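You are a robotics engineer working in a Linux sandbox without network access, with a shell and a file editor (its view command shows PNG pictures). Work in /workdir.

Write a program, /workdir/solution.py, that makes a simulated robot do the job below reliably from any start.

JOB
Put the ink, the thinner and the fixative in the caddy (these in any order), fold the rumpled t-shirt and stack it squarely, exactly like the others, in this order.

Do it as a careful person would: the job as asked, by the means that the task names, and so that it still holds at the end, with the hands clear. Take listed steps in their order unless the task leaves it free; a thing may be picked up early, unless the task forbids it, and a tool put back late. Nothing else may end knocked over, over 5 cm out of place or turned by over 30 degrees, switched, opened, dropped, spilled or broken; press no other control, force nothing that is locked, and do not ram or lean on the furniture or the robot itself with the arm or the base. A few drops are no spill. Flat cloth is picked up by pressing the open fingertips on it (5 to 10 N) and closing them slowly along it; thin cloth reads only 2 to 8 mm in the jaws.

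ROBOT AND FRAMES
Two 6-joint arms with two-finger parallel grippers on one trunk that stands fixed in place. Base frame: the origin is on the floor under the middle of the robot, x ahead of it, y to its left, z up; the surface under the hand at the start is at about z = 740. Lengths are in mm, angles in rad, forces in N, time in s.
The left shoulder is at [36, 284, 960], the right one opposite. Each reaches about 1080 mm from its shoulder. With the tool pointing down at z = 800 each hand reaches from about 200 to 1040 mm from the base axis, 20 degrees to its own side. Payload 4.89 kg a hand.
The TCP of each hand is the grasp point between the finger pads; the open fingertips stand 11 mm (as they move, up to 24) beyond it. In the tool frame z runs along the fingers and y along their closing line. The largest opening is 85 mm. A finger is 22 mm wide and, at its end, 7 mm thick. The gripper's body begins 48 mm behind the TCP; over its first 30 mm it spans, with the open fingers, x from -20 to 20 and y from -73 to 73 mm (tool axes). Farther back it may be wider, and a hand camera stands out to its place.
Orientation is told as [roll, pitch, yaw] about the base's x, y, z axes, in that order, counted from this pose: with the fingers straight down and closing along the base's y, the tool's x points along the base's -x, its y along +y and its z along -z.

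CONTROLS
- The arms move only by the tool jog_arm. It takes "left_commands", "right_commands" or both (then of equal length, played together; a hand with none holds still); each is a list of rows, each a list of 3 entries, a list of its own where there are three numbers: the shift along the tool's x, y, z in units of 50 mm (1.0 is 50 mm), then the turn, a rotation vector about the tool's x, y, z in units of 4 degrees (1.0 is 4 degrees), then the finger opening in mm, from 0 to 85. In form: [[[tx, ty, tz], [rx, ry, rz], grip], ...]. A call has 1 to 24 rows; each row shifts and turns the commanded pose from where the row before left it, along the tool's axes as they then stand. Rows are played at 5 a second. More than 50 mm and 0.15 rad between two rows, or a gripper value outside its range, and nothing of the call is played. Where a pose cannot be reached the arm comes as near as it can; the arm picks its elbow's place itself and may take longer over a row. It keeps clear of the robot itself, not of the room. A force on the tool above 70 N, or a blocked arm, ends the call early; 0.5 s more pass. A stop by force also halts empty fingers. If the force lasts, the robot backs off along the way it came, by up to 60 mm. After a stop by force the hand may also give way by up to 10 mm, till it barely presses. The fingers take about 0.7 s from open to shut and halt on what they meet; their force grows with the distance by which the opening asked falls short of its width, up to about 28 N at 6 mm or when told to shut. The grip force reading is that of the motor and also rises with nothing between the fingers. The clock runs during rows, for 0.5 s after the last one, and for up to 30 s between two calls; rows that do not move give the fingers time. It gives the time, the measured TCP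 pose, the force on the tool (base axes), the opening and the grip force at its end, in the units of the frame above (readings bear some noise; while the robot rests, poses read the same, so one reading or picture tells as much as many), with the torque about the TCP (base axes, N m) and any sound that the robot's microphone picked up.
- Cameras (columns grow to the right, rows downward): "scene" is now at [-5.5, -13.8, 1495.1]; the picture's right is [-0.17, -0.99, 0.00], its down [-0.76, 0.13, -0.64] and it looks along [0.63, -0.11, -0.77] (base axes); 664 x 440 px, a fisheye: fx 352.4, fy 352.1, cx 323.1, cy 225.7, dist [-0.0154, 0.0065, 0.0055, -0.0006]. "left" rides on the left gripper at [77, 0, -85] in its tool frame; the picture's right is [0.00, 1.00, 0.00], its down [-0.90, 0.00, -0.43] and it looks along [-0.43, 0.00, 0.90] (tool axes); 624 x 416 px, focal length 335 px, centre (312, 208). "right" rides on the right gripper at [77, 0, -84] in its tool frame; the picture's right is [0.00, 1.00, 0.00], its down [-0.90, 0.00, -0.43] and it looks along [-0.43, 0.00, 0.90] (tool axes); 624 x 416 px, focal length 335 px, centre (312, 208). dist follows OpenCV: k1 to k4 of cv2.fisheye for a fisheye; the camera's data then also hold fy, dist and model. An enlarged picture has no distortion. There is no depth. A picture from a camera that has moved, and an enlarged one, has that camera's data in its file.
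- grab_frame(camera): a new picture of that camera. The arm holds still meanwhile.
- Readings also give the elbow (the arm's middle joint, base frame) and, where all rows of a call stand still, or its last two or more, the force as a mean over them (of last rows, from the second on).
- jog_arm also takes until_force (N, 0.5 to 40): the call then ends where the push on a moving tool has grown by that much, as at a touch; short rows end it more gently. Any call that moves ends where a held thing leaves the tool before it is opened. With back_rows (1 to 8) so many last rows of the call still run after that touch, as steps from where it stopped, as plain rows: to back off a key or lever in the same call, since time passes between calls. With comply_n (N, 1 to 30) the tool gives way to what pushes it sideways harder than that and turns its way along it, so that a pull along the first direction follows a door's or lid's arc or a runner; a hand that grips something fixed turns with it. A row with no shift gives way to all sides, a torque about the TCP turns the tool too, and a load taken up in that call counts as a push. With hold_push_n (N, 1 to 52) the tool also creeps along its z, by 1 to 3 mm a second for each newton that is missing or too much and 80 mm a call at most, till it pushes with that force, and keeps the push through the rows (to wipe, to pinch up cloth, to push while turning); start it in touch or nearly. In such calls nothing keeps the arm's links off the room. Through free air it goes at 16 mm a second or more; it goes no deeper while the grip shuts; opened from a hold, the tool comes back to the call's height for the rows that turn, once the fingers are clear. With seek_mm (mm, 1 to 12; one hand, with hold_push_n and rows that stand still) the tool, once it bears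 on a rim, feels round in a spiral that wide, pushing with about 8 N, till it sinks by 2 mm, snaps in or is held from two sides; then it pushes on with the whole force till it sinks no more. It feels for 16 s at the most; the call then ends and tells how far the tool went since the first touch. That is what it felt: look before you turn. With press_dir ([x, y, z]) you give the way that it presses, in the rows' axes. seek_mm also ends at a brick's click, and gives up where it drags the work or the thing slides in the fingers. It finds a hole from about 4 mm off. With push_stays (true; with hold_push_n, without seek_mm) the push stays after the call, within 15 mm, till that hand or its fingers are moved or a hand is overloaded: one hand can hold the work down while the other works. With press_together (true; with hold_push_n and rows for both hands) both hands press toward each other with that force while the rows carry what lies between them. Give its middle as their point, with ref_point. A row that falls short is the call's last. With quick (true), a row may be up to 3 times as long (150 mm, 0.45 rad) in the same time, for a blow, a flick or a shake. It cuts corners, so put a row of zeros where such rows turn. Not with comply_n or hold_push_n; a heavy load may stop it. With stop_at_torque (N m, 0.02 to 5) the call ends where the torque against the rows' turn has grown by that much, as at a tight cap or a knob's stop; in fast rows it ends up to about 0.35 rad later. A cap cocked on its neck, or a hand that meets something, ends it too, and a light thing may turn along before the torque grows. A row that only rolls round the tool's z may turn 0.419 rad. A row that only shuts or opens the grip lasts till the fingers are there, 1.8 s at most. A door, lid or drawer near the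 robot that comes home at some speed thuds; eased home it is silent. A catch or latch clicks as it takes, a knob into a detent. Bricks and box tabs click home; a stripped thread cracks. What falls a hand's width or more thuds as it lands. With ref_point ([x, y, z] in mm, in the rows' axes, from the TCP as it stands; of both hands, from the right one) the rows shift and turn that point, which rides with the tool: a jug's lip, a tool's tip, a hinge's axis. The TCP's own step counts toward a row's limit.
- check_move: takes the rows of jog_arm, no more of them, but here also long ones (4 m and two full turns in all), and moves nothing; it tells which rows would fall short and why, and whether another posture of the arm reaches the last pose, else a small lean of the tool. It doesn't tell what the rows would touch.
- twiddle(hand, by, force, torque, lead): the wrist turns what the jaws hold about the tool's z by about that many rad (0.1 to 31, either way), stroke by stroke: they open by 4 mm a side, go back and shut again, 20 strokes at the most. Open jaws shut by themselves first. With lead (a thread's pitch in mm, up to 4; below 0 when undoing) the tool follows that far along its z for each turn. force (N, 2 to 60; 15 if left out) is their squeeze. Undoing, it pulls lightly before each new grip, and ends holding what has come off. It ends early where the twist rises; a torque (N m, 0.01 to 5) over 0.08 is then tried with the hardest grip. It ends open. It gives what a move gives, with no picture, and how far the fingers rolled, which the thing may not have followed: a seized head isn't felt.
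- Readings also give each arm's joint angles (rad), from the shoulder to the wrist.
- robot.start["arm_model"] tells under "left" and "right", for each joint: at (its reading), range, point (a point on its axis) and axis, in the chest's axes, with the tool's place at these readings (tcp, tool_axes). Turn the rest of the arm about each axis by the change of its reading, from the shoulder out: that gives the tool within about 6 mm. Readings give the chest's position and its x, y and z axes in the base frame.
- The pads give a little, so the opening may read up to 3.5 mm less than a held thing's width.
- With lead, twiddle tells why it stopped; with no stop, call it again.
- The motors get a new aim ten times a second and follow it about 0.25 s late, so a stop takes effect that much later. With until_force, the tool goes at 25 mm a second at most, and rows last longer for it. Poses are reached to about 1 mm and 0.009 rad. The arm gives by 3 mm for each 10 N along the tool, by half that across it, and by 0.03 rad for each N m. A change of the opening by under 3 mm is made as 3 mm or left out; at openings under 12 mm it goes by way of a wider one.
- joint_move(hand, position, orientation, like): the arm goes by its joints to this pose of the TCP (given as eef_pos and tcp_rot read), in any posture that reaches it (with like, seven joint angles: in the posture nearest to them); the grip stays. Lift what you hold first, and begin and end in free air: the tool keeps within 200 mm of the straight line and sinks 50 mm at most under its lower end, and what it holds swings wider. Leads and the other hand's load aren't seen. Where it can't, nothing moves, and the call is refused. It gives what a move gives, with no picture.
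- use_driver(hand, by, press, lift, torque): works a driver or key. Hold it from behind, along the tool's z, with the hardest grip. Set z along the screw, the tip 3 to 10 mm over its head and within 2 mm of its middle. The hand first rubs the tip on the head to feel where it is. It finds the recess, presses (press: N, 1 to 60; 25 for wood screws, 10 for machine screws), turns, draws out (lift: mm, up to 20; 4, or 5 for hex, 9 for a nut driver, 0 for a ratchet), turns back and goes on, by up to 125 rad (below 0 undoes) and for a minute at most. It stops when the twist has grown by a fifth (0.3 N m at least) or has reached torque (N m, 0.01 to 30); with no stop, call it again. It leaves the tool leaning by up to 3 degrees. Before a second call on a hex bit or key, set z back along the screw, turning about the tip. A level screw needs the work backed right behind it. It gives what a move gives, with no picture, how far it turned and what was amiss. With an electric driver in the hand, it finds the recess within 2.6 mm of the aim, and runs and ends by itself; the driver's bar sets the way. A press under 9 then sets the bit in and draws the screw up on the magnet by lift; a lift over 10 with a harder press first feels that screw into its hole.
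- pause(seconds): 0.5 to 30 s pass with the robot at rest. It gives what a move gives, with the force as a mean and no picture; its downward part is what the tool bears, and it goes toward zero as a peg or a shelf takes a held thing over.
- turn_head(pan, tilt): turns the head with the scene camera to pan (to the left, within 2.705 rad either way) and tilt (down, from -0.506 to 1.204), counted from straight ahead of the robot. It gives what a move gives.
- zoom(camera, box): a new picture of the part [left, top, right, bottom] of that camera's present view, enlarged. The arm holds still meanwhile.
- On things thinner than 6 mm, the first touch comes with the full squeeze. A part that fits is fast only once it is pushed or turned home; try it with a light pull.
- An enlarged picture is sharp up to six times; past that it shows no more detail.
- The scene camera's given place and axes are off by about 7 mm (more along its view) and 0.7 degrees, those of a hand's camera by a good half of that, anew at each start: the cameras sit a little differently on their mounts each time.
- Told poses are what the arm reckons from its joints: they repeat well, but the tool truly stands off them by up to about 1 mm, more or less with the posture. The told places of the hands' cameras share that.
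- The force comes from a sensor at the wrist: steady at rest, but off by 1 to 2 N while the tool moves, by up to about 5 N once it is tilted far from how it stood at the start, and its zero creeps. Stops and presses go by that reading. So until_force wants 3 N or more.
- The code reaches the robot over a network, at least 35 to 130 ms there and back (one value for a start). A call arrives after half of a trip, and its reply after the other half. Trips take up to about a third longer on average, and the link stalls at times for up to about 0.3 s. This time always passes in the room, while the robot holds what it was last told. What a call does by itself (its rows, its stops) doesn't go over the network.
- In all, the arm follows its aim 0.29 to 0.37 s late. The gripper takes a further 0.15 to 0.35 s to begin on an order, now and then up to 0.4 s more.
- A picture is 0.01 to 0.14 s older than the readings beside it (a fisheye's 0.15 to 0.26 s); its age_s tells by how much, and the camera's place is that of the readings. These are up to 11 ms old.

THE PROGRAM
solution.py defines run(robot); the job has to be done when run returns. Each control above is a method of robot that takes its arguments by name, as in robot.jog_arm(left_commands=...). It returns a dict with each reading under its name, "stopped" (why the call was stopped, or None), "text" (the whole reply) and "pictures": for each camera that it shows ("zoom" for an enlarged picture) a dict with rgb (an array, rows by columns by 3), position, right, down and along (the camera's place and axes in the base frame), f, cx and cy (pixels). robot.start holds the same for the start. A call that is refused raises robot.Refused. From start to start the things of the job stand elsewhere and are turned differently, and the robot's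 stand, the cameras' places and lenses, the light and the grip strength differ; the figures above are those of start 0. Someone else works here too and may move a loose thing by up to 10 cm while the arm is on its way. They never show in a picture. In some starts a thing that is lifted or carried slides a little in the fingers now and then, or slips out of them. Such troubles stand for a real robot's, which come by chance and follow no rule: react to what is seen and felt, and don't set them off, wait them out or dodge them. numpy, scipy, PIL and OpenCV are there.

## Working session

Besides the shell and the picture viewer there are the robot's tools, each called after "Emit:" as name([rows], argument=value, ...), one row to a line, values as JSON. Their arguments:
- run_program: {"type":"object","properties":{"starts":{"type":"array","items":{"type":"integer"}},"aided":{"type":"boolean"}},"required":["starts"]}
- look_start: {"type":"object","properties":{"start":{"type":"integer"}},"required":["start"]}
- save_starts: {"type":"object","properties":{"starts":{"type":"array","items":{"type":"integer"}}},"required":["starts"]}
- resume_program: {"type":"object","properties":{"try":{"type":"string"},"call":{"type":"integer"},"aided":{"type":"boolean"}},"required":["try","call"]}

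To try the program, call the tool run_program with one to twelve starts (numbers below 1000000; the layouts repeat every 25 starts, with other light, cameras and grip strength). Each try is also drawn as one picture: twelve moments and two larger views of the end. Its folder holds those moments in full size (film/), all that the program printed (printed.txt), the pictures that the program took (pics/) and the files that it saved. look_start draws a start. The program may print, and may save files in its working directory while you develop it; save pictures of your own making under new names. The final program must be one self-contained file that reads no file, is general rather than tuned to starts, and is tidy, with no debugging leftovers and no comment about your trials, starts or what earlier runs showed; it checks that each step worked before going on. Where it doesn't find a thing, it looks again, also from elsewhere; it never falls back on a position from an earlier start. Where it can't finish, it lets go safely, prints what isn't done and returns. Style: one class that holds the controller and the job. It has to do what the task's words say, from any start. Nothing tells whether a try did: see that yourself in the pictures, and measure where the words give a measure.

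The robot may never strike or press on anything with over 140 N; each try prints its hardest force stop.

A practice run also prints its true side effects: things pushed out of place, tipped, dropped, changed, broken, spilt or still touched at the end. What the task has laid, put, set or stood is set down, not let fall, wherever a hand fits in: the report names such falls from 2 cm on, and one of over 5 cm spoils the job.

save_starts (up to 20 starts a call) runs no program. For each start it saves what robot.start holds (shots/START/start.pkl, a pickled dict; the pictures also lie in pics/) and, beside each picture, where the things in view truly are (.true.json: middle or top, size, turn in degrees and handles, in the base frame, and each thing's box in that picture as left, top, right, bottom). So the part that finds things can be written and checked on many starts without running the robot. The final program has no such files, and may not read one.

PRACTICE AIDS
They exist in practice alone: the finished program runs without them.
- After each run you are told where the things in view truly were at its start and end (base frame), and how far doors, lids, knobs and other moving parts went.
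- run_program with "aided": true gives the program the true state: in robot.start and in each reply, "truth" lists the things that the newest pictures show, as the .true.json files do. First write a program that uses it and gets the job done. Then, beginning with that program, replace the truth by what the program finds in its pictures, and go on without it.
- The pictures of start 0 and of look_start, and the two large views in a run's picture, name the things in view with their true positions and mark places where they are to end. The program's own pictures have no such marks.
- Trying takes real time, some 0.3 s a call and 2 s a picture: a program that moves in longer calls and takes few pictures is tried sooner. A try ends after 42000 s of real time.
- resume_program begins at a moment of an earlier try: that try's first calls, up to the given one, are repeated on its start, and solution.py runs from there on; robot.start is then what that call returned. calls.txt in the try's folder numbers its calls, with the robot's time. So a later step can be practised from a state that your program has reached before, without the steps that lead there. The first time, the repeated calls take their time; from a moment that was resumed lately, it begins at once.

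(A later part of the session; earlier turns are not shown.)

```bash
cd /workdir && sed -n 1,330p src/4_shirt.py
```

```text
    # ---------------------------------------------------------------- handling cloth

    def tracks(self, waypoints, splay, yaws=None):
        """Tracks through waypoints {hand: (x, y, z) and perhaps a lean}.

        Two hands turn with the line between them, and lean apart by the splay.
        """
        pair = len(waypoints[0]) == 2
        angles = np.unwrap([bearing(at["left"] - at["right"]) if pair else 0 for at in waypoints], period=360)
        yaws = yaws or dict.fromkeys(SIDE, angles[0])
        return {hand: [self.pose(at[hand], at[hand][2], yaws[hand] + angle - angles[0], 0,
                                 np.append(at[hand], [0, 0])[3:5] - pair * SIDE[hand] * splay * way(angle))
                       for at, angle in zip(waypoints, angles)] for hand in waypoints[0]}

    @staticmethod
    def abreast(centre, z, angle, span):
        """A waypoint with the hands a span apart; the left one is at this bearing from the right one."""
        return {hand: np.append(centre + side * span / 2 * way(angle), z) for hand, side in SIDE.items()}

    def swing(self, start, goal, span):
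        """Waypoints from one (x, y, z, bearing) of the two hands to another, the span staying the same."""
        stages = np.linspace(start, goal, int(abs(goal[3] - start[3]) / 20) + 2)[1:]
        return [self.abreast(stage[:2], stage[2], stage[3], span) for stage in stages]

    @staticmethod
    def arcs(starts, goals, end_height, roll=0.0):
        """Waypoints that turn a flap over, the fingers rolling with it by some degrees."""
        def on_arc(start, goal, angle):
            share = (1 - np.cos(angle)) / 2
            height = (end_height + roll / 5) * angle / np.pi + max(0.3 * length(goal - start), 32) * np.sin(angle)
            return np.array([*start + share * (goal - start), TABLE + height, *share * roll * unit(start - goal)])

        return [{hand: on_arc(starts[hand], goals[hand], angle) for hand in starts}
                for angle in np.linspace(0, np.pi, 7)]

    def grasp(self, plans, splays=(0,), yaw=None, opening=36, press=False):
        """Pinches the cloth at the first waypoint of the plan that suits the hands best; gives the tracks from there."""
        yaws = None if yaw is None else dict.fromkeys(SIDE, yaw)
        options = [self.tracks(plan, splay, yaws) for splay in splays for plan in plans]
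        tracks = self.best_tracks(options, (0,) if splays[0] else (0, -40, 40))
        empty = {hand: self.fit(hand, track[0]) for hand, track in tracks.items()}
        self.travel({hand: self.altered(self.backed(pose), opening=opening) for hand, pose in empty.items()})
        for attempt in range(3):
            self.pinch(empty, opening, press or attempt > 0)
            empty = {hand: pose + self.pose(7 * unit(self.cloth_centre - pose[:2]), 0, 0, 0)
                     for hand, pose in empty.items() if not self.holds(hand)}
            if not empty:
                return {hand: track[1:] for hand, track in tracks.items()}
        raise RuntimeError("the pinch doesn't take")

    def pinch(self, poses, opening, press):
        """Sets the open fingertips on the cloth, shuts them along it and lifts a little."""
        def over(pose, height, gap):
            slopes = np.abs(self.axes(pose)[2, :2])
            return self.altered(pose, z=pose[2] + height + slopes @ [11, opening / 2], opening=gap)

        if any(self.opening[hand] != opening for hand in poses):
            self.fingers(poses, opening)
        if not self.move({hand: [over(pose, 30, opening), over(pose, 10 if press else 0, opening)]
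                          for hand, pose in poses.items()}):
            raise RuntimeError("the fingers met something on their way down")
        if press:
            self.fingers(poses, opening, rows=6, hold_push_n=7)
            self.fingers(poses, 0, hold_push_n=7)
        else:
            self.fingers(poses, 0)
        self.move({hand: [self.altered(self.where(hand), z=self.where(hand)[2] + 12)] for hand in poses})

    def holds(self, hand):
        return self.opening[hand] == 0 and self.width(hand) > 0.6

    def carry(self, tracks, step=45.0, needs_all=True):
        """Follows the tracks with the cloth; a stop is passed over as long as the hands that are needed still hold."""
        for _ in range(4):
            hand = next(iter(tracks))
            path = np.array([self.where(hand)] + list(tracks[hand]))[:, :3]
            arrived = self.move(tracks, step)
            if needs_all and not all(map(self.holds, tracks)):
                raise RuntimeError("the cloth slipped out")
            if arrived:
                return
            here = self.where(hand)[:3]
            leg = np.argmin(length(path[:-1] - here) + length(path[1:] - here) - length(np.diff(path, axis=0)))
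            tracks = {hand: track[leg:] for hand, track in tracks.items()}
        raise RuntimeError("an arm is blocked")

    def carry_on(self, waypoints):
        """Carries the cloth from where the hands are through further waypoints."""
        def room(tracks):
            bodies = [[self.body(hand, self.fit(hand, pose)) for pose in track[1:]] for hand, track in tracks.items()]
            return min(20, *map(self.headroom, sum(bodies, [])), *(map(self.gap, *bodies) if len(bodies) == 2 else ()))

        now = {hand: self.where(hand) for hand in waypoints[0]}
        waypoints = [{hand: pose[:3] for hand, pose in now.items()}] + waypoints
        yaws = {hand: pose[5] for hand, pose in now.items()}
        tracks = max((self.tracks(waypoints, splay, yaws) for splay in (0, 12, 24, -12)), key=room)
        self.carry({hand: track[1:] for hand, track in tracks.items()})

    def let_go(self, hands, opening=32):
        """Opens the fingers and draws them back."""
        self.fingers(hands, opening)
        self.move({hand: [self.backed(self.where(hand))] for hand in hands})

    def room_at(self, points):
        """How far points on the table are from its edges and from the things on it."""
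        depth, sideways = local(self.table, points)
        return np.min([depth, TABLE_DEPTH - 30 - depth, sideways - 20,
                       self.off_box(self.boxes["pile"], points), self.off_box(self.boxes["caddy"], points) - 15], axis=0)

    def work_place(self, outline, stages, angles):
        """The frame on the free table that takes a shape and suits the hands best for the work on it.

        The outline lists (along, half width) in rising order. A stage is the splays that it allows and the plans by
        which it can be done, with their waypoints given in the frame.
        """
        origins, axes = GRID[50:500:7, 200:800:7].reshape(-1, 2), way(np.array(angles, float))
        frames = origins[None], axes[:, None]
        stations, halves = np.transpose(outline)
        room_map, room = self.room_at(GRID), np.inf
        for along in np.union1d(stations, np.arange(stations[0], stations[-1], 50)):
            for across in np.interp(along, stations, halves) * np.linspace(-1, 1, 7):
                cells = np.int32((place(frames, along, across) - GRID[0, 0]) / CELL)
                room = np.minimum(room, room_map[tuple(np.clip(cells, 0, np.array(room_map.shape) - 1).T)].T)

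        def lean(plan):
            return np.max([self.lean_needed(hand, place(frames, along, across), z) * (1 if z < HOVER else 0.5)
                           for at in plan for hand, (along, across, z) in at.items()], axis=0)

        def hands_room(frame, splays, plans):
            plans = [[{hand: np.append(place(frame, *point[:2]), point[2]) for hand, point in at.items()}
                      for at in plan] for plan in plans]
            return self.choose([self.tracks(plan, splay, dict.fromkeys(SIDE, bearing(frame[1])) if len(plan[0]) == 1
                                            else None) for splay in splays for plan in plans])[1]

        leans = np.array([np.min([lean(plan) for plan in plans], axis=0) for _, plans in stages])
        cost = leans.max(0) + leans.mean(0) + np.interp(room, (-60, -10, 12, 60), (3000, 50, 7, 0))
        cost += 0.03 * np.abs(np.array(angles) - np.mean(angles))[:, None]
        cramp, tried = np.zeros_like(cost), {}
        while len(tried) < 120:
            angle, origin = np.unravel_index((cost + cramp).argmin(), cost.shape)
            if (angle, origin) in tried:
                break
            lack = 28 - min(28, *(hands_room((origins[origin], axes[angle]), *stage) for stage in stages))
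            distance = length(origins - origins[origin]) + 250 * length(axes - axes[angle])[:, None]
            cramp = np.maximum(cramp, 1.5 * (lack - 0.6 * distance))
            tried[angle, origin] = cost[angle, origin] + 1.5 * lack
        angle, origin = min(tried, key=tried.get)
        return origins[origin], axes[angle]

    @staticmethod
    def level(*places):
        """A plan with the hands side by side in a frame, from places (along, half span, height)."""
        return [{hand: (along, side * half, TABLE + height) for hand, side in SIDE.items()}
                for along, half, height in places]

    def fold_place(self, angles=range(-90, 31, 5)):
        """Where the shirt is to lie flat, from its collar toward its hem."""
        stages = [((0, 24), [self.level((-54, 145, 540), (428, 145, 7))]),
                  ((22, 30), [self.level((417, 62, 0), (62, 62, 27))])]
        for side, (along, start, goal) in itertools.product((1, -1), ((120, 208, -10), (430, 140, 43))):
            flap = (along, side * start, TABLE), (along, side * goal, TABLE + 20)
            stages.append(((0,), [[{hand: point} for point in flap] for hand in SIDE]))
        return self.work_place([(-25, 55), *SHIRT], stages, angles)

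    def sleeves_place(self):
        """Where the shirt is laid by its sleeves: the frame between the hands as they let go."""
        stages = [((0,), [self.level((-367, 235, 490), (0, 235, 7))]), ((0, 24), [self.level((-290, 145, 0))])]
        return self.work_place([(-340, 170), (-130, 170), (-80, 235), (20, 235)], stages, range(-70, 21, 10))

    @staticmethod
    def lay_profile(hang):
        """How far short of their goal and how high the hands are as they lay cloth that hangs this far."""
        return (hang + 42, TABLE + hang + 37), (hang + 30, TABLE + hang + 7), (45, TABLE + 22), (0, TABLE + 7)

    def spread(self, points, by_hem, fold_place):
        """Lifts the shirt by two points, pulls it taut and lays it down, dragging it flat.

        Held by the hem it is laid in the fold place, else where there is most room.
        Gives the frame of the lay (between the hands, the way they went) and where the hands let go.
        """
        centre, span = (points["left"] + points["right"]) / 2, length(points["left"] - points["right"])
        angle = 90 + wrap(bearing(points["left"] - points["right"]) - 90)
        lays = {True: ((place(fold_place, 428), fold_place[1]), 440), False: (self.sleeves_place(), 325)}
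        frame, hang = lays[by_hem]
        shifts = 190 * way(np.arange(0, 360, 15.0))
        cost = sum(self.lean_needed(hand, point + shifts, TABLE + 500) for hand, point in points.items())
        cost += 0.2 * length(centre + shifts - place(frame, -hang))
        cost += np.maximum(130 - np.minimum(self.room_at(centre + shifts), self.room_at(centre + shifts / 2)), 0)
        stage = [*centre + shifts[cost.argmin()], TABLE + (540 if by_hem else 490), np.clip(angle, 40, 130)]
        lift = [self.abreast(centre, TABLE + height, angle, span) for height in (0, 110)]
        lift += self.swing([*centre, TABLE + 110, angle], stage, span)

        def laying(frame, hang, span):
            turned = bearing(frame[1]) + 90
            profile = self.lay_profile(hang)
            return (self.swing(stage, [*place(frame, -profile[0][0]), stage[2], turned], span)
                    + [self.abreast(place(frame, -short), z, turned, span) for short, z in profile])

        tracks = self.grasp([lift + laying(frame, hang, 290 if by_hem else 410)], (0, 12, 24))
        self.carry({hand: track[:len(lift) - 1] for hand, track in tracks.items()})
        span = self.pull_taut(stage)
        frame, hang = lays[by_hem and span < 345]
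        self.carry_on([self.abreast(np.array(stage[:2]), stage[2], stage[3], span)] + laying(frame, hang, span))
        ends = [self.where(hand)[:2] for hand in SIDE]
        self.let_go(SIDE)
        return frame, ends

    def pull_taut(self, stage):
        """Draws the hands apart till the cloth pulls; gives the span at which it is just slack."""
        goal = self.abreast(np.array(stage[:2]), stage[2], stage[3], 540)
        self.move({hand: [np.append(goal[hand], self.where(hand)[3:])] for hand in SIDE}, until_force=3)
        if not all(map(self.holds, SIDE)):
            raise RuntimeError("the cloth slipped out")
        return length(self.where("left")[:2] - self.where("right")[:2]) - 22

    def trail(self, hand):
        """Lays the shirt, which hangs from one hand, out on the free table, with an end toward each hand."""
        other = next(iter(SIDE.keys() - {hand}))
        path = [(-400, 0, TABLE + 540), (-30, 0, TABLE + 40), (0, 0, TABLE + 7)]
        ends = [[dict(zip(SIDE, pair))] for pair in itertools.permutations([(0, 0, TABLE), (-420, 0, TABLE)])]
        stages = [((0,), [[{hand: point} for point in path]]), ((0,), ends)]
        frame = self.work_place([(-470, 110), (-260, 150), (30, 70)], stages, [*range(-135, -44, 15), *range(45, 136, 15)])
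        self.move({other: [self.altered(self.where(other), z=max(self.where(other)[2], HOVER), opening=36)]})
        now = self.where(hand)
        self.travel({hand: self.altered(now, z=max(now[2], HOVER))})
        self.carry_on([{hand: np.append(now[:2], TABLE + 540)}]
                      + [{hand: np.append(place(frame, along), z)} for along, _, z in path])
        self.let_go([hand])

    def move_clear(self, point, z, yaw):
        """Takes the shirt at one point, with the hand that suits it, and trails it out."""
        plans = [[{hand: np.append(point, z)}] for hand in SIDE]
        self.trail(*self.grasp(plans, yaw=yaw, press=z > TABLE))

    def start_afresh(self):
        """Moves the shirt clear by the corner that is easiest to take; if it isn't on the table, it is on the pile."""
        if self.cloth_centre is None:
            return self.take_off_pile()
        corners = self.corners()
        lean = np.min([self.lean_needed(hand, corners, TABLE) for hand in SIDE], axis=0)
        ease = np.minimum(self.room_at(corners), 120) - 3 * lean + 0.2 * length(corners - self.cloth_centre)
        outward = unit(corners[ease.argmax()] - self.cloth_centre)
        point = self.grip_point(-length(self.cloth - corners[ease.argmax()]), left_of(outward))
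        self.move_clear(point, TABLE, bearing(outward))

    def fetch(self, point, needy):
        """Draws a corner of the shirt toward the hand that is to take it; gives its new place."""
        hand = min(SIDE, key=lambda hand: length(point - BASE[hand]))
        goals = point + 170 * way(np.arange(0, 360, 10.0))
        room = np.minimum(self.room_at(goals), self.room_at((goals + point) / 2))
        cost = length(goals - BASE[needy]) + 4 * np.maximum(70 - room, 0) + self.lean_needed(hand, goals, TABLE)
        goal = goals[cost.argmin()]
        self.carry(self.grasp([self.arcs({hand: point}, {hand: goal}, 8)], yaw=bearing(point - self.cloth_centre)), 35)
        self.let_go([hand])
        return goal

    # ---------------------------------------------------------------- spreading the shirt

    def look_at_shirt(self, guess=None, offsets=WIDE, height=6):
        """Takes the shirt's outline from above, starting where it is thought to be."""
        for attempt in range(5):
            if guess is None:
                self.find_cloth(self.overview(PANS[attempt % 3]), TABLE)
                if self.cloth_centre is None:
                    continue
                guess = 0.96 * self.cloth_centre
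                offsets = NARROW if np.ptp(self.cloth, axis=0).max() < 340 and not attempt else WIDE
            if self.find_cloth(self.survey(guess, 450, offsets), TABLE + height):
                return
            guess, offsets = self.cloth_centre, WIDE
        raise RuntimeError("the t-shirt is not in sight")

    def grip_point(self, scores, closing):
        """The point of the cloth with the best score at which both fingertips come down on cloth."""
        points = self.cloth[np.argsort(-scores)[:2500]]
        good = np.all([self.on_cloth(place((points, closing), along, across))
                       for along in (-14, 14) for across in (-7, 7)], axis=0)
        good &= np.min([self.off_box(box, points) for box in self.boxes.values()], axis=0) > 18
        if not good.any():
            raise RuntimeError("no place for a pinch")
        return points[good][:6].mean(0)

    def grip_points(self, corners):
        """Places for a pinch at two corners of the outline, the fingers closing across the line between them."""
        closing = left_of(unit(corners[0] - corners[1]))
        return [self.grip_point(-length(self.cloth - corner), closing) for corner in corners]

    def corners(self):
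        hull = cv2.convexHull(np.float32(self.outline))
        return np.float64(cv2.approxPolyDP(hull, 4, True)[:, 0])

    def find_hem(self, expected):
        """The corners of a straight edge that is as wide as the body and has square ends, the left one first."""
        best, best_fault = None, 1.0
        for first, second in itertools.permutations(self.corners(), 2):
            half = length(first - second) / 2
            frame = (first + second) / 2, -left_of(unit(first - second))
            along, across = local(frame, self.cloth)
            if not 128 < half < 172 or along.max() > 32:
                continue
            inside = place(frame, np.arange(-130, -14, 10)[:, None, None], np.linspace(-1, 1, 25)[:, None] * (half - 15))
            spill = ((along > -100) & (np.abs(across) > half + 25)).sum() * CELL ** 2
            fault = (1 - self.on_cloth(inside).mean()) / 0.15 + spill / 2500 + along.max() / 100 + abs(half - 155) / 100
            if expected is not None:
                fault += 0.3 * (1 - frame[1] @ expected)
            if fault < best_fault:
                best, best_fault = [first, second], fault
        return best

    def edges(self, frame, along):
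        """Where the cloth's right and left edges are at a station of the frame."""
        stations, across = local(frame, self.cloth)
        band = across[np.abs(stations - along) < 6]
        if not band.size:
            raise RuntimeError("the t-shirt isn't lying as it should")
        return np.array([band.min(), band.max()])

    def centred(self, frame, near, far):
        """The frame through the cloth's middle at two stations, one counted from each end, beginning at its start."""
        for _ in range(2):
            along = local(frame, self.cloth)[0]
            first, last = (place(frame, station, self.edges(frame, station).mean())
                           for station in (along.min() + near, along.max() - far))
            frame = first, unit(last - first)
        return place(frame, local(frame, self.cloth)[0].min()), frame[1]

    def flat_frame(self, hem):
        """The shirt's frame, from the collar toward the hem, if it lies flat all the way; else None."""
        frame = self.centred(((hem[0] + hem[1]) / 2, -left_of(unit(hem[0] - hem[1]))), 28, 45)
        along, across = local(frame, self.cloth)
```

```bash
cd /workdir && sed -n 331,700p src/4_shirt.py
```

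```text
        body = [place(frame, a, b) for a in range(35, 400, 12) for b in np.linspace(-1, 1, 21) * min(a + 40, 135)]
        flat = 415 < along.max() < 480 and np.abs(across).max() < 270 and self.on_cloth(np.array(body)).mean() > 0.97
        return frame if flat else None

    def flatten(self):
        """Lifts and lays the shirt until it lies flat on its face in the fold place; gives its frame."""
        guess = expected = last_lay = None
        failures = 0
        best_place = self.fold_place()
        for _ in range(20):
            self.check_time()
            try:
                if failures > 1:
                    guess, expected, last_lay, failures = None, None, None, 0
                    self.start_afresh()
                self.look_at_shirt(guess)
                fold_place = best_place
                hem = self.find_hem(expected)
                frame = hem and self.flat_frame(hem)
                face_down = self.print_area < 1500
                if last_lay and frame and face_down and frame[1] @ fold_place[1] > 0.93 and (
                        length(place(frame, 220) - place(fold_place, 220)) < 80):
                    return frame
                points = self.grip_points(hem or self.far_corners(last_lay))
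                if frame:
                    points = points if face_down else points[::-1]
                    if abs(wrap(bearing(points[0] - points[1]) - 90)) > 112:
                        points, fold_place = points[::-1], self.fold_place(angles=[-88])
                else:
                    points = sorted((points, points[::-1]), key=self.awkwardness)[failures]
                points = dict(zip(SIDE, points))
                needy = max(SIDE, key=lambda hand: length(points[hand] - BASE[hand]))
                if length(points[needy] - BASE[needy]) > 1010:
                    guess, last_lay = (self.cloth_centre + self.fetch(points[needy], needy)) / 2, None
                    continue
                laid, ends = self.spread(points, bool(hem), fold_place)
                by_hem = bool(hem) and length(ends[0] - ends[1]) <= 345
                guess, last_lay, failures = place(laid, -210 if by_hem else -150), (laid, ends), 0
                expected = laid[1] if by_hem else -laid[1]
            except self.setbacks as setback:
                if self.recover(setback):
                    guess = expected = last_lay = None
                    failures = 0
                else:
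                    failures += 1
        raise RuntimeError("the t-shirt doesn't come flat")

    def awkwardness(self, points):
        """How badly a pair of points suits the left and the right hand."""
        leans = [self.lean_needed(hand, point, TABLE) for hand, point in zip(SIDE, points)]
        return sum(leans) + 0.3 * (points[1][1] - points[0][1])

    def far_corners(self, last_lay):
        """Two corners to lift by: the one that hung lowest and the held one farther from it, or the two farthest apart."""
        corners = self.corners()
        if last_lay is not None:
            frame, ends = last_lay
            lowest = corners[local(frame, corners)[0].argmin()]
            held = corners[length(corners - max(ends, key=lambda end: length(end - lowest))).argmin()]
            if length(held - lowest) > 200:
                return [held, lowest]
        return list(max(itertools.combinations(corners, 2), key=lambda pair: length(pair[0] - pair[1])))

    # ---------------------------------------------------------------- folding and stacking

    def collar_lane(self, frame):
        """How far the collar's middle, between its two tips, lies to the left of a frame that starts at the collar."""
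        along, across = local(frame, self.cloth)
        lanes = np.arange(-90, 91, 2.0)
        rim = np.array([along[np.abs(across - lane) < 2].min(initial=along.min() + 45) for lane in lanes])
        tips = np.minimum(rim[:-10] + rim[10:] - 2 * rim[5:-5], 12)
        return lanes[29:-29][ndimage.gaussian_filter1d(tips[:-48] + tips[48:], 1.5).argmax()]

    def demand(self, errors, limit, complaint):
        """Raises if an error passes the limit, which widens as time runs short."""
        if np.abs(errors).max() > limit * np.interp(self.state["clock"] / TIME_LIMIT, (0.4, 0.8), (1, 1.6)):
            raise RuntimeError(complaint)

    def fold_flap(self, frame, side, part, crease, other_half):
        """Folds the hem's corner or the sleeve on one side in; gives the frame in which the shirt then lies.

        The crease is to be this far from the middle, and at the hem the other edge is other_half from it.
        """
        for attempt in range(4):
            collar = place(frame, local(frame, self.cloth)[0].min(), self.collar_lane(frame))
            frame = collar, unit(place(frame, 400, self.edges(frame, 400)[int(side < 0)] + side * other_half) - collar)
            along, across = local(frame, self.cloth)
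            across = across * side
            if part == "hem":
                region, scores = along > 385, across + along
            else:
                region, scores = along < 260, across - 0.35 * np.abs(along - 125)
            if across[region].max() < crease + 40:
                return frame
            if attempt < 3:
                start = self.grip_point(scores - 1000 * ~region, left_of(frame[1]))
                station, offset = local(frame, start)
                slack = 18 if part == "hem" else np.interp(side * offset, (160, 210), (-6, 12))
                goal = place(frame, station, side * (2 * crease + slack) - offset)
                tracks = self.grasp([self.arcs({hand: start}, {hand: goal}, 16, roll) for roll in ROLLS for hand in SIDE],
                                    yaw=bearing(frame[1]))
                self.carry(tracks, 30, needs_all=False)
                self.let_go(tracks)
                self.look_at_shirt(place(frame, 220), height=10)
        raise RuntimeError(f"the {part} doesn't stay folded")

    def fold_sides(self, frame):
        """Folds the flat shirt to a strip; gives the strip's frame."""
        side = -1 if length(place(frame, 220, -150)) < length(place(frame, 220, 150)) else 1
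        crease, other_half = FOLDED_HALF_WIDTH, np.ptp(self.edges(frame, 400)) / 2
        for side in (side, -side):
            frame = self.fold_flap(frame, side, "hem", HEM_HALF_WIDTH, other_half)
            frame = self.fold_flap(frame, side, "sleeve", crease, other_half)
            excess = side * self.edges(frame, 120)[int(side > 0)] - FOLDED_HALF_WIDTH
            crease, other_half = FOLDED_HALF_WIDTH - np.clip(0.4 * excess, -6, 6), HEM_HALF_WIDTH
        frame = self.centred(frame, 90, 50)
        widths = np.array([np.ptp(self.edges(frame, station)) for station in (90, 150, 220)])
        self.demand(widths - 2 * FOLDED_HALF_WIDTH - 3, 24, "the strip is not as wide as the pile")
        self.demand(local(frame, self.cloth)[1], FOLDED_HALF_WIDTH + 24, "the sides aren't folded straight")
        lane = self.collar_lane(frame)
        self.demand(lane, 18, "the collar is off the middle")
        return place(frame, 0, lane / 2), frame[1]

    def end_corners(self, frame, inset, margin):
        """Places for the two hands just inside the corners of a strip's far end, and the strip's length."""
        along, across = local(frame, self.cloth)
        end = np.median([along[np.abs(across - lane) < 5].max(initial=0) for lane in np.linspace(-60, 60, 7)])
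        edges = self.edges(frame, end - 32)
        return {"left": place(frame, end - inset, edges[1] - margin),
                "right": place(frame, end - inset, edges[0] + margin)}, end

    def fold_hem(self, frame):
        """Folds the hem up to the collar; gives the packet's frame."""
        starts, end = self.end_corners(frame, 28, 20)
        station = 2 * FOLDED_LENGTH - (end - 28) + 33
        goals = {hand: place(frame, station, local(frame, start)[1]) for hand, start in starts.items()}
        self.carry(self.grasp([self.arcs(starts, goals, 29, roll) for roll in ROLLS], (22, 30), press=True), 30)
        self.let_go(SIDE)
        self.look_at_shirt(place(frame, 115), NARROW, height=16)
        along = local(frame, self.cloth)[0]
        axis = unit(place(frame, along.max() - 35, self.edges(frame, along.max() - 35).mean()) - frame[0])
        frame = frame[0] + along.min() * axis, axis
        self.demand(np.ptp(along) - FOLDED_LENGTH - 3, 22, "the packet is not as long as the pile")
        self.demand(local(frame, self.cloth)[1], FOLDED_HALF_WIDTH + 27, "the hem isn't folded straight")
        return frame

    def stack(self, frame):
        """Lifts the packet by its fold and lays it, face up, on the pile."""
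        starts, end = self.end_corners(frame, 22, 24)
        self.measure_pile()
        pile, top, hang = self.pile[0], TABLE + 40, end - 25
        centre, span = (starts["left"] + starts["right"]) / 2, length(starts["left"] - starts["right"])
        aside = local(frame, centre)[1]
        angle, pile_angle = bearing(frame[1]) + 90, bearing(pile[1]) + 90
        last = 38 - end / 2
        raised = [*centre - 0.8 * hang * frame[1], top + hang + 20, angle]
        waypoints = [self.abreast(centre - back * frame[1], TABLE + height, angle, span)
                     for back, height in ((0, 0), (15, 50))]
        waypoints += self.swing([*centre, TABLE, angle], raised, span)
        waypoints += self.swing(raised, [*place(pile, last + hang + 40, aside), top + hang + 50, pile_angle], span)
        lowering = [self.abreast(place(pile, last + short, aside), top + height, pile_angle, span)
                    for short, height in ((hang + 30, hang), (25, 45), (0, 28))]
        tracks = self.grasp([waypoints + lowering], (18, 26), opening=50, press=True)
        self.carry({hand: track[:-3] for hand, track in tracks.items()})
        self.carry({hand: track[-3:] for hand, track in tracks.items()}, 30)
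        self.let_go(SIDE, 34)

    def stack_fault(self):
        """How far the stack's edges, its size, its turn or its print's middle are off those of the pile before."""
        frame, half, _ = self.pile
        now = self.find_pile(self.survey(frame[0], 450, NARROW), TABLE + 58)
        if now is None:
            return np.inf
        (centre, axis), growth, motif = now[0], now[1] - half, now[2]
        overhang = np.abs(local(frame, centre)) + growth
        return max(*overhang, *2 * growth - 4, 150 * length(axis - frame[1]), abs(local(frame, motif)[1]))

    def take_off_pile(self):
        frame = self.pile[0]
        self.cloth_centre = frame[0]
        self.move_clear(place(frame, 50), TABLE + 52, bearing(frame[1]))

    def fold_and_stack(self):
        self.measure_pile()
        on_pile = False
        for _ in range(4):
            try:
                if on_pile:
                    self.check_time(needed=350)
                    on_pile = False
                    self.take_off_pile()
                self.stack(self.fold_hem(self.fold_sides(self.flatten())))
                on_pile = True
                if self.stack_fault() < STACK_TOLERANCE:
                    return
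            except self.setbacks as setback:
                self.recover(setback)
        raise RuntimeError("it doesn't come out square")

    # ---------------------------------------------------------------- the whole job

    def check_time(self, needed=0):
        if self.state["clock"] + needed > TIME_LIMIT:
            raise TimeoutError("out of time")

    def recover(self, setback):
        """Gets the hands free after a setback, setting down what they hold; tells whether they had lifted it."""
        print("Setback:", setback)
        shut = [hand for hand in SIDE if self.opening[hand] == 0]
        holding = [hand for hand in shut if self.holds(hand)]
        bottle = [hand for hand in holding if self.width(hand) > 20]
        high = [hand for hand in holding if self.where(hand)[2] > TABLE + 70
                or self.off_box(self.boxes["pile"], self.where(hand)[:2]) < 0]
        moved = any(self.where(hand)[2] > TABLE + 40 for hand in shut)
        try:
            if bottle:
                self.move({bottle[0]: [self.altered(self.where(bottle[0]), z=BOTTLE_GRIP)]}, until_force=4)
            elif high:
                self.trail(high[0])
        except self.setbacks as second:
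            print("Setback:", second)
        shut = [hand for hand in shut if self.opening[hand] == 0]
        if shut:
            self.let_go(shut, 44)
        return moved

    def run(self):
        bottles = self.stow_bottles, "the bottles are not all in the caddy"
        for step, undone in (bottles, (self.fold_and_stack, "the t-shirt is not neatly folded and stacked"), bottles):
            try:
                step()
            except (TimeoutError, *self.setbacks) as reason:
                print(f"Not done: {undone} ({reason}).")
        try:
            self.travel(REST)
        except self.setbacks as reason:
            print(f"The arms are not back at rest ({reason}).")


def run(robot):
    Job(robot).run()
```

```bash
cd /workdir && cat tools/sim.py && cat tools/simall.sh && cat tools/maps.py && cat tools/mapsall.sh && cat tools/build.sh && cat tools/dev.py && cat /tmp/ed.py
```

```text
"""fake robot: python3 tools/sim.py [-v] STARTS   (toy renderer and toy cloth; checks rows, reach, gaps, code paths)"""
import os,sys
exec(open('/workdir/tools/vt.py').read()); os.chdir('/tmp')
G={}; exec(open('/workdir/exp/base.py').read(),G); ik,rpy,links,gap=G['ik'],G['rpy'],G['links'],G['gap']
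V='-v' in sys.argv
HEAP=np.array([(78,-100),(122,-23),(95,40),(40,85),(-30,80),(-100,82),(-85,35),(-110,-10),(-60,-70),(10,-75)],float)
SLV=np.array([(15,222),(-50,195),(-45,160),(-290,152),(-290,-152),(-65,-160),(-45,-225),(15,-215)],float)
FLAT=np.vstack([SHIRT,(SHIRT*[1,-1])[::-1]])
def put(frame,P): return np.array([place(frame,a,b) for a,b in P])
def clip(P,a,b,keep):
    n=left_of(unit(b-a)); n=n*np.sign((keep-a)@n); out=[]
    for p,q in zip(P,np.roll(P,-1,0)):
        u,v=(p-a)@n,(q-a)@n
        if u>=0: out.append(p)
        if u*v<0: out.append(p+(q-p)*u/(u-v))
    return np.array(out)
class F:
    class Refused(Exception): pass
    def __init__(s,i):
        s.start=load(i); s.r={k:v for k,v in s.start.items() if k!='pictures'}; T=truth(i); s.n=0; s.head=(0,.9); s.pics=0; s.active=0
        p=T.get('folded white t-shirt') or dict(centre={6:[345,-70],14:[400,-170],16:[410,-240],22:[370,-60]}.get(i%25,[392,-210]),yaw=-90)
        if i%25==12: p=dict(centre=[370,-160],yaw=-90)
        s.pile=(np.array(p['centre'][:2],float),way(p['yaw']+90)); s.cad=(np.array(T['caddy']['centre'][:2]),way(T['caddy']['yaw']))
        ax=way(-45. if i%25 in(2,21,23) else 0.); s.tab=(s.pile[0]-145*ax-150*left_of(ax),ax); s.bot={n:np.array(T[n]['centre'][:2]) for n in BOTTLE_HUES}
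        o=T['painted t-shirt']; c=np.array(o['centre'][:2]); s.cloth=put((c,unit(np.array(o['neck'][:2])-c)),HEAP); s.st='heap'; s.held={}; s.top=0; s.worst=999; s.lean=0; s.room=999
    def tip(s,h): return np.array(s.r[h+'_eef_pos'])+24*rpy(s.r[h+'_tcp_rot'])[:,2]
    def turn_head(s,pan,tilt): s.head=(pan,tilt); return dict(s.r,stopped=None)
    def grab_frame(s,camera):
        s.pics+=1
        if camera=='scene':
            p,t=s.head; al=np.array([np.cos(p)*np.cos(t),np.sin(p)*np.cos(t),-np.sin(t)]); ri=np.array([np.sin(p),-np.cos(p),0]); P=dict(position=np.array([-5,-14,1495.]),right=ri,along=al,down=np.cross(al,ri),f=300,cx=332,cy=220); im=np.full((440,664,3),170,np.uint8)
        else:
            Rm=rpy(s.r[camera+'_tcp_rot']); P=dict(position=np.array(s.r[camera+'_eef_pos'])+Rm@[77,0,-85],right=Rm@[0,1,0],down=Rm@[-.902,0,-.432],along=Rm@[-.432,0,.902],f=335,cx=312,cy=208); im=np.full((416,624,3),170,np.uint8)
        def draw(pts,zs,col):
            Q=np.array([[*q,z] for z in zs for q in pts]); c,r,d=Job.project(P,Q)
            if d.min()<20: return
            uv=np.int32(np.stack([c,r],1)*8); cv2.fillPoly(im,[cv2.convexHull(uv) if len(zs)>1 else uv],col,cv2.LINE_AA,3)
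        rect=lambda f,a0,a1,b0,b1:put(f,[(a0,b0),(a1,b0),(a1,b1),(a0,b1)])
        for a in range(-200,800,100):
            for b in range(-200,1600,100): draw(rect(s.tab,a-3,a+(103 if a<700 else 100),b-3,b+103),[740],(110,110,110) if a>=0 and b>=0 else (90,90,90))
        for b in range(0,1400,100): draw(rect(s.tab,-3,3,b,b+100),[740],(170,120,70))
        for a in range(0,800,100): draw(rect(s.tab,a,a+100,-3,3),[740],(170,120,70))
        if s.cloth is not None: draw(s.cloth,[746],(210,210,210))
        draw(rect(s.pile,-107,107,-91,91),[760,778],(215,215,215)); t=np.arange(0,181,15.)
        draw(put(s.pile,way(t-90)*56-[11,0]),[778],(240,110,130)); draw(put(s.pile,way(t+90)*52-[11,0]),[778],(60,110,220))
        draw(rect(s.cad,-80,80,-37,37),[740,775],(20,80,120))
        for n,col in zip(BOTTLE_HUES,((200,25,85),(200,165,20),(20,65,190))):
            if n not in s.held.values(): draw(s.bot[n]+15*way(np.arange(0,360,20.)),[765,795],col); draw(s.bot[n]+9*way(np.arange(0,360,20.)),[795,814],(30,30,30))
        return {'pictures':{camera:dict(P,rgb=im)}}
    def jog_arm(s,**k):
        r=s.r=dict(s.r,stopped=None); s.n+=1; H=[h for h in SIDE if h+'_commands' in k]; n=len(k[H[0]+'_commands']); assert 0<n<=24 and all(len(k[h+'_commands'])==n for h in H); bad=set(); t0=r['clock']
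        if 'until_force' in k and len(H)==2:
            k=dict(k,**{h+'_commands':[[np.array(t)/8,np.array(w)/8,g] for t,w,g in k[h+'_commands'] for _ in range(8)] for h in H}); n*=8
        for i in range(n):
            for h in H:
                t,w,g=k[h+'_commands'][i]; assert np.linalg.norm(t)<=1 and np.linalg.norm(w)*np.radians(4)<=.15 and 0<=g<=85,(t,w,g)
                Rm=rpy(r[h+'_tcp_rot']); p=np.array(r[h+'_eef_pos'])+Rm@np.array(t)*50; Rm=Rm@Rotation.from_rotvec(np.array(w)*np.radians(4)).as_matrix(); q,sp=ik(h,p,Rm)
                jump=abs(q[6]-r[h+'_joint angles'][6])
                if (sp<3 or abs(q[6])>3.03 or jump>1 or q[3]>2.85 or not .25<q[5]<2.9) and h not in bad: bad.add(h); print('   !! call',s.n,h,'reach',p,round(sp),q,s.st)
                r[h+'_eef_pos']=p.round(1).tolist(); r[h+'_tcp_rot']=Rotation.from_matrix(Rm@DOWN).as_euler('xyz').round(3).tolist(); r[h+'_joint angles']=q.tolist()
                tp=s.tip(h)
                if tp[2]<760: s.lean=max(s.lean,np.degrees(np.arccos(min(1,-Rm[2,2]))))
                if g==0 and h not in s.held and r[h+'_gripper_width']>0:
                    b=[m for m in s.bot if length(s.bot[m]-tp[:2])<9 and tp[2]<790]
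                    if b: s.held[h]=b[0]
                    elif tp[2]<765 and cv2.pointPolygonTest(np.float32(s.cloth),tuple(tp[:2]),True)>3: s.held[h]='cloth'; s.__dict__.setdefault('p0',{})[h]=tp[:2]; s.top=0
                r[h+'_gripper_width']=g if g or h not in s.held else 3. if s.held[h]=='cloth' else 29.6
                if h in s.held: s.top=max(s.top,tp[2])
            r['clock']=round(r['clock']+(.2 if 'until_force' not in k else max(.2,np.linalg.norm(t)*2)),1)
            rel={h:s.held.pop(h) for h in H if h in s.held and k[h+'_commands'][i][2]>0}
            if rel: s.release(rel)
            gg=gap(*[links(h,r[h+'_eef_pos'],rpy(r[h+'_tcp_rot'])) for h in SIDE])
            if gg<s.worst:
                import inspect; s.worst=gg; s.at=('/'.join(f.function for f in inspect.stack(0)[2:7][::-1]),i,n,[s.tip(h).round() for h in SIDE])
            if 'until_force' in k and len(s.held)==2 and length(s.tip('left')-s.tip('right'))>(440 if s.st=='heap' else 310): r['stopped']='touch'; break
        r['clock']=round(r['clock']+.6+(1 if not any(np.any(x[0]) for h in H for x in k[h+'_commands']) else 0),1)
        if 'cloth' in s.held.values(): s.active+=r['clock']-t0
        return r
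    def release(s,rel):
        e={h:s.tip(h)[:2] for h in rel}
        for h,m in rel.items():
            if m!='cloth': s.bot[m]=e[h]; return
        if V: print('   release',s.st,e,round(s.top),s.r['clock'])
        if len(e)==1 and s.st in('flat','folding'):
            h=next(iter(e)); m=(e[h]+s.p0[h])/2; ax=s.lay2[1]; s.ones=getattr(s,'ones',0)+1; a,b=local(s.lay2,m); sg=np.sign(b)
            P=np.vstack([np.linspace(p,q,12)[:-1] for p,q in zip(s.cloth,np.roll(s.cloth,-1,0))]) if len(s.cloth)<200 else s.cloth
            A,B=local(s.lay2,P); lim=abs(b)-10+0.3*np.maximum(np.abs(A-a)-130,0); s.cloth=place(s.lay2,A[:,None],(sg*np.minimum(sg*B,lim))[:,None]); s.st='folding'; return
        if len(e)==1:
            h=next(iter(e)); i=np.argmin(length(s.cloth-s.p0[h])); s.cloth[i]+=e[h]-s.p0[h]; return
        f=((e['left']+e['right'])/2,-left_of(unit(e['left']-e['right'])))
        if s.st=='heap': s.st,s.cloth='sleeves',put(f,SLV); s.lay1=f
        elif s.st=='sleeves': s.st,s.cloth='flat',put(f,FLAT-[428,0]); s.collar=place(f,-410); s.lay2=f
        elif s.top>950: s.st,s.cloth='done',None; s.end=np.array(local(s.pile,f[0])),wrap(bearing(f[1])-bearing(s.pile[1]))
        else: s.cloth=clip(s.cloth,*[(e[h]+s.p0[h])/2+10*unit(e[h]-s.p0[h]) for h in SIDE],s.collar); s.st='folding'
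class J(Job):
    def best_tracks(s,options,*A):
        try: t=super().best_tracks(options,*A)
        except RuntimeError:
            for o in options[:1+2*V]:
                B={h:[s.body(h,s.fit(h,p)) for p in o[h]] for h in o}; print('    gaps',[round(s.gap(a,b)) for a,b in zip(*B.values())] if len(o)==2 else '',[[round(s.headroom(b)) for b in B[h]] for h in o])
            if V: print(np.hstack([[s.fit(h,p)[:6] for p in options[0][h]] for h in o]).round())
            raise
        pass; B={h:[s.body(h,s.fit(h,p)) for p in t[h]] for h in t}
        room=min([s.headroom(b) for h in t for b in B[h]]+([s.gap(a,b) for a,b in zip(*B.values())] if len(t)==2 else [])); un=[round(max(abs(s.fit(h,p)[5]-p[5]) for p in t[h])) for h in t]
        if V or room<15 or max(un)>20: print('   plan',s.robot.st,'room',round(room),'unwound',un,{h:t[h][0].round() for h in t} if V else '')
        return t
    def recover(s,e):
        import traceback; print('   ',e,[f.name for f in traceback.extract_tb(e.__traceback__)],s.robot.st); s.fails=getattr(s,'fails',0)+1
        if s.fails>0: raise TimeoutError()
        super().recover(e)
for i in [int(a) for a in sys.argv[1:] if a!='-v']:
    f=F(i); t0=time.process_time(); J(f).run(); g=lambda n:getattr(f,n,None)
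    print(i,f.st,'ones',g('ones'),'calls',f.n,'pics',f.pics,'clock',f.r['clock'],'held',round(f.active),'gap',round(f.worst),'lean',round(f.lean),'cpu',round(time.process_time()-t0),'lay1',g('lay1') and (f.lay1[0].round(),round(bearing(f.lay1[1]))),'lay2',g('lay2') and (f.lay2[0].round(),round(bearing(f.lay2[1]))),'bot',[np.round(local(f.cad,b)[0]).item() for b in f.bot.values()],g('end') and f.end[0],flush=True)
    if f.worst<20: print('      worst',f.at)
export OMP_NUM_THREADS=1 OPENBLAS_NUM_THREADS=1; cd /workdir
python3 tools/sim.py $(seq 0 12) > /tmp/simA.txt 2>&1 & python3 tools/sim.py $(seq 13 24) > /tmp/simB.txt 2>&1; wait; cat /tmp/simA.txt /tmp/simB.txt | sed 's/array//g' | cut -c1-260
import sys,pickle
src=open('/workdir/tools/sim.py').read().split('for i in [int(a)')[0]; exec(src)
ims=[]
for i in map(int,sys.argv[2:]):
    f=F(i); j=Job(f); j.table=f.tab; j.boxes={'pile':(f.pile,np.array([114,99.]),785),'caddy':(f.cad,np.array([81,39.]),780),'bottles':(f.cad,np.array([74,22.]),820)}
    log=[]; oc=j.choose
    def ch(o,*t):
        r=oc(o,*t); log.append(r); return r
    j.choose=ch; t0=time.process_time(); fp=j.fold_place(); n=len(log)//4; t1=time.process_time()
    def win(fr,n,along):
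        best=min([log[k:k+n] for k in range(0,len(log),n)],key=lambda g:length((g[0][0]['left'][-1][:2]+g[0][0]['right'][-1][:2])/2-place(fr,along))+abs(wrap(bearing(g[0][0]['left'][-1][:2]-g[0][0]['right'][-1][:2])-90-bearing(fr[1]))))
        return ' '.join('%d/%d'%(r,max(length(j.fit(h,p)[3:5]) for h in t for p in t[h] if p[2]<900)) for t,r in best)
    w=win(fp,4,428); room=j.room_at(put(fp,FLAT)).min(); log.clear(); sp=j.sleeves_place(); w2=win(sp,2,0)
    print(i,'fold',fp[0].round(),round(bearing(fp[1])),'n',n,round(t1-t0,1),'s',w,'tab',round(room),'| slv',sp[0].round(),round(bearing(sp[1])),len(log)//2,w2,round(j.room_at(put(sp,SLV)).min()),flush=True)
    im=np.zeros(GRID.shape[:2]+(3,),np.uint8); im[j.on_table()]=70
    for h,c in (('left',(255,120,120)),('right',(120,255,120))):
        for r in (760,960): cv2.circle(im,px(BASE[h]),int(r/CELL),c,1)
    for P,c in ((boxpts(j.boxes['pile']),(255,255,255)),(boxpts(j.boxes['caddy']),(80,120,255)),(f.cloth,(160,160,160))): cv2.fillPoly(im,[np.int32([px(p) for p in P])],c)
    cv2.polylines(im,[np.int32([px(p) for p in put(fp,FLAT)])],True,(255,255,0),3); cv2.polylines(im,[np.int32([px(p) for p in put(sp,SLV)])],True,(255,0,255),3)
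    ims.append(crop(im,100,1250,-620,750,0.5,f'{i} {w} | {w2}'))
pickle.dump(ims,open(f'/tmp/maps{sys.argv[1]}.pkl','wb'))
export OMP_NUM_THREADS=1 OPENBLAS_NUM_THREADS=1; cd /workdir
python3 tools/maps.py A $(seq 0 12) > /tmp/mA.txt 2>&1 & python3 tools/maps.py B $(seq 13 24) > /tmp/mB.txt 2>&1; wait; cat /tmp/mA.txt /tmp/mB.txt
python3 -c "
exec(open('/workdir/tools/vt.py').read()); import pickle
sheet('m',sum([pickle.load(open(f'/tmp/maps{k}.pkl','rb')) for k in 'AB'],[]),5)"
cd /workdir; { cat src/1_motion.py; for f in src/2_vision.py src/3_bottles.py src/4_shirt.py; do echo; cat $f; done; [ "$1" = dev ] && cat tools/dev.py; } > solution.py
[ -n "$2" ] && sed -i "s/CLOCK_CAP, REAL_CAP, ONLY = .*/CLOCK_CAP, REAL_CAP, ONLY = $2/" solution.py
python3 -m py_compile solution.py && wc -l solution.py; rm -rf __pycache__


# ---- development wrapper (logging only)
import inspect, time, traceback, builtins
np.set_printoptions(suppress=True, precision=1, linewidth=250)
LOG = open("log.txt", "w"); T0 = time.time(); CLOCK_CAP, REAL_CAP, ONLY = 480, 4300, None
def say(*a): builtins.print(*a, file=LOG, flush=True)
def print(*a): say(*a) if a[0] == 'Setback:' else builtins.print(*a)
class Cut(BaseException): pass
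SKIP = {"move", "play", "call", "run", "<module>", "fingers", "fold_and_stack", "stow_bottles", "<dictcomp>", "<genexpr>", "wrapped", "f"}
def stack():
    f = inspect.currentframe(); names = []
    while f:
        if f.f_code.co_filename == stack.__code__.co_filename and f.f_code.co_name not in SKIP | {"stack"} - ({"stack"} if "self" in f.f_locals else set()): names.append(f.f_code.co_name)
        f = f.f_back
    names = names[::-1]
    return "/".join(n for i, n in enumerate(names) if i == 0 or names[i - 1] != n)
class Proxy:
    def __init__(s, robot): s.r, s.start, s.Refused, s.n, s.job, s.clock, s.last, s.npic = robot, robot.start, robot.Refused, 0, None, 0, None, 0
    def __getattr__(s, name):
        def call(**k):
            if s.clock > CLOCK_CAP or time.time() - T0 > REAL_CAP: raise Cut()
            s.n += 1
            try: r = getattr(s.r, name)(**k)
            except s.Refused as e: say(s.n, "REFUSED", name, e); raise
            s.clock = r.get("clock", s.clock)
            if "left_eef_pos" in r and name == "jog_arm":
                keep, s.job.state = s.job.state, r; t = ""
                for h in SIDE:
                    if h + "_commands" in k:
                        t += " | %s %s F%s w%.1f g%.0f" % (h[0], s.job.where(h)[:6].round().astype(int), np.round(r[h + "_contact_force"], 1), r[h + "_gripper_width"], r[h + "_grasp_force"])
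                gap = s.job.clearance({h: s.job.where(h) for h in SIDE}); s.job.state = keep
                rows = len(next(v for key, v in k.items() if key.endswith("commands")))
                say(s.n, "t=%.1f r=%d" % (s.clock, time.time() - T0), stack(), "n%d" % rows, t, "gap%d" % gap if gap < 60 else "", "STOP " + r["stopped"] if r.get("stopped") else "", "SOUND " + str(r["sound"]) if r.get("sound") else "", *[l for l in r["text"].split("\n") if "out of reach" in l])
            elif r.get("pictures"):
                s.npic += 1
                o = [o for o in r.get("truth") or [] if o["name"].startswith("painted")]
                d = {key: o[0].get(key) for key in ("own_corners", "neck", "top_z", "lies_open", "centre", "size", "yaw")} if o else None
                say(s.n, "t=%.1f" % s.clock, stack(), "PIC", s.npic, k.get("camera"), str(d).replace(".0", "") if d and d != s.last else ""); s.last = d or s.last
            return r
        return call
class Dev(Job):
    def snap(s, tag, view, centre, marks=(), half=400):
        im = np.ascontiguousarray(np.uint8(np.clip(view, 0, 255))); px = lambda p: (int((p[1] - GRID[0, 0, 1]) / CELL), int((p[0] - GRID[0, 0, 0]) / CELL))
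        for P, c in marks:
            if len(P) > 3: cv2.polylines(im, [np.int32([px(p) for p in P])], True, c, 1)
            else: [cv2.circle(im, px(p), 3, c, 1) for p in P]
        a = px(centre); h = int(half / CELL); im = cv2.copyMakeBorder(im, h, h, h, h, 0)[max(a[1], 0):a[1] + 2 * h, max(a[0], 0):a[0] + 2 * h][::-1, ::-1].copy()
        cv2.putText(im, "%d %s" % (s.robot.clock, tag), (3, 12), 0, .45, (255, 255, 0)); cv2.imwrite("v%03d_%s.png" % (s.robot.n, tag), im[:, :, ::-1])
    def find_cloth(s, pictures, z):
        ok = Job.find_cloth(s, pictures, z); s.view = s.top_view(pictures, z)[0]
        say("   cloth", ok, s.cloth_centre, s.cloth_centre is not None and ("area", len(s.cloth) * 4, "rect", s.rectangle(s.cloth)[1] * 2, "print", s.print_area))
        if s.cloth_centre is not None and pictures[0].get("model") != "fisheye": s.snap("cloth", s.view, s.cloth_centre, [(s.outline, (0, 255, 0))], 320)
        return ok
    def find_pile(s, pictures, z):
        r = Job.find_pile(s, pictures, z); say("   pile", z, r and (r[0][0], round(bearing(r[0][1]), 1), r[1] * 2))
        if r and pictures[0].get("model") != "fisheye": s.snap("pile", s.top_view(pictures, z)[0], r[0][0], [([place(r[0], a * r[1][0], b * r[1][1]) for a, b in ((1, 1), (1, -1), (-1, -1), (-1, 1))], (0, 255, 0))], 200)
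        return r
    def grasp(s, plans, *a, **k):
        say("   plan", {h: p[:2] for h, p in plans[0][0].items()}, "->", {h: p for h, p in plans[0][-1].items()})
        s.snap("grip", s.view, s.cloth_centre, [([p[:2]], (255, 0, 0)) for p in plans[0][0].values()] + [([p[:2]], (0, 0, 255)) for p in plans[0][-1].values()], 320)
        return Job.grasp(s, plans, *a, **k)
    def best_tracks(s, options, *a):
        t, room = s.choose(options, *a); say("   room", round(room), {h: t[h][0].round() for h in t})
        if room < 3: raise RuntimeError("no room for the hands")
        return t
    def recover(s, e):
        say("!!! SETBACK", e, [f.name for f in traceback.extract_tb(e.__traceback__)]); return Job.recover(s, e)
for _name in ("fold_place", "sleeves_place", "find_hem", "flat_frame", "pull_taut", "centred", "end_corners", "measure_caddy", "find_bottles", "stack_fault", "collar_lane", "work_place"):
    def _w(name):
        def wrapped(s, *a, **k):
            r = getattr(Job, name)(s, *a, **k); say("   " + name, str(r).replace("array", "").replace("np.float64", "").replace("np.float32", "").replace(", dtype=float32", ""))
            if name == "pull_taut": s.robot.grab_frame(camera="scene")
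            return r
        return wrapped
    if hasattr(Job, _name): setattr(Dev, _name, _w(_name))
CADDIES = [[640, -65], [572, -72], [726, -193], [619, -222], [572, -100], [518, 150], [610, -57], [802, -431], [659, -94], [611, -167], [700, -126], [590, 128], [664, -178], [639, -10], [680, -58], [708, -143], [711, -240], [652, -103], [584, -51], [695, -239], [670, -234], [666, -289], [568, -85], [615, -313], [589, -155]]
VARIANTS = {}
STACK_TOLERANCE = 999
def run(robot):
    c = [o["centre"][:2] for o in robot.start.get("truth") or [] if o["name"] == "caddy"]
    if c:
        layout = int(np.argmin(length(np.array(CADDIES) - c[0]))); globals().update(VARIANTS.get(layout, {})); say("layout", layout, VARIANTS.get(layout))
    p = Proxy(robot); j = p.job = Dev(p)
    try: getattr(j, ONLY)() if ONLY else j.run()
    except Cut: print("cut"); say("CUT")
    except Exception: say(traceback.format_exc()); print(traceback.format_exc()[-300:])
    print("end", round(p.clock), round(time.time() - T0)); LOG.close()
def sub(f,a,b,n=1):
    s=open(f).read(); assert s.count(a)>=1,(f,a); assert n==0 or s.count(a)==n,(f,a,s.count(a)); open(f,'w').write(s.replace(a,b))
def cut(f,a,b,new):
    s=open(f).read(); i=s.index(a); k=s.index(b,i); open(f,'w').write(s[:i]+new+s[k:])
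M,V,B,S=['/workdir/src/%s.py'%n for n in ('1_motion','2_vision','3_bottles','4_shirt')]
```

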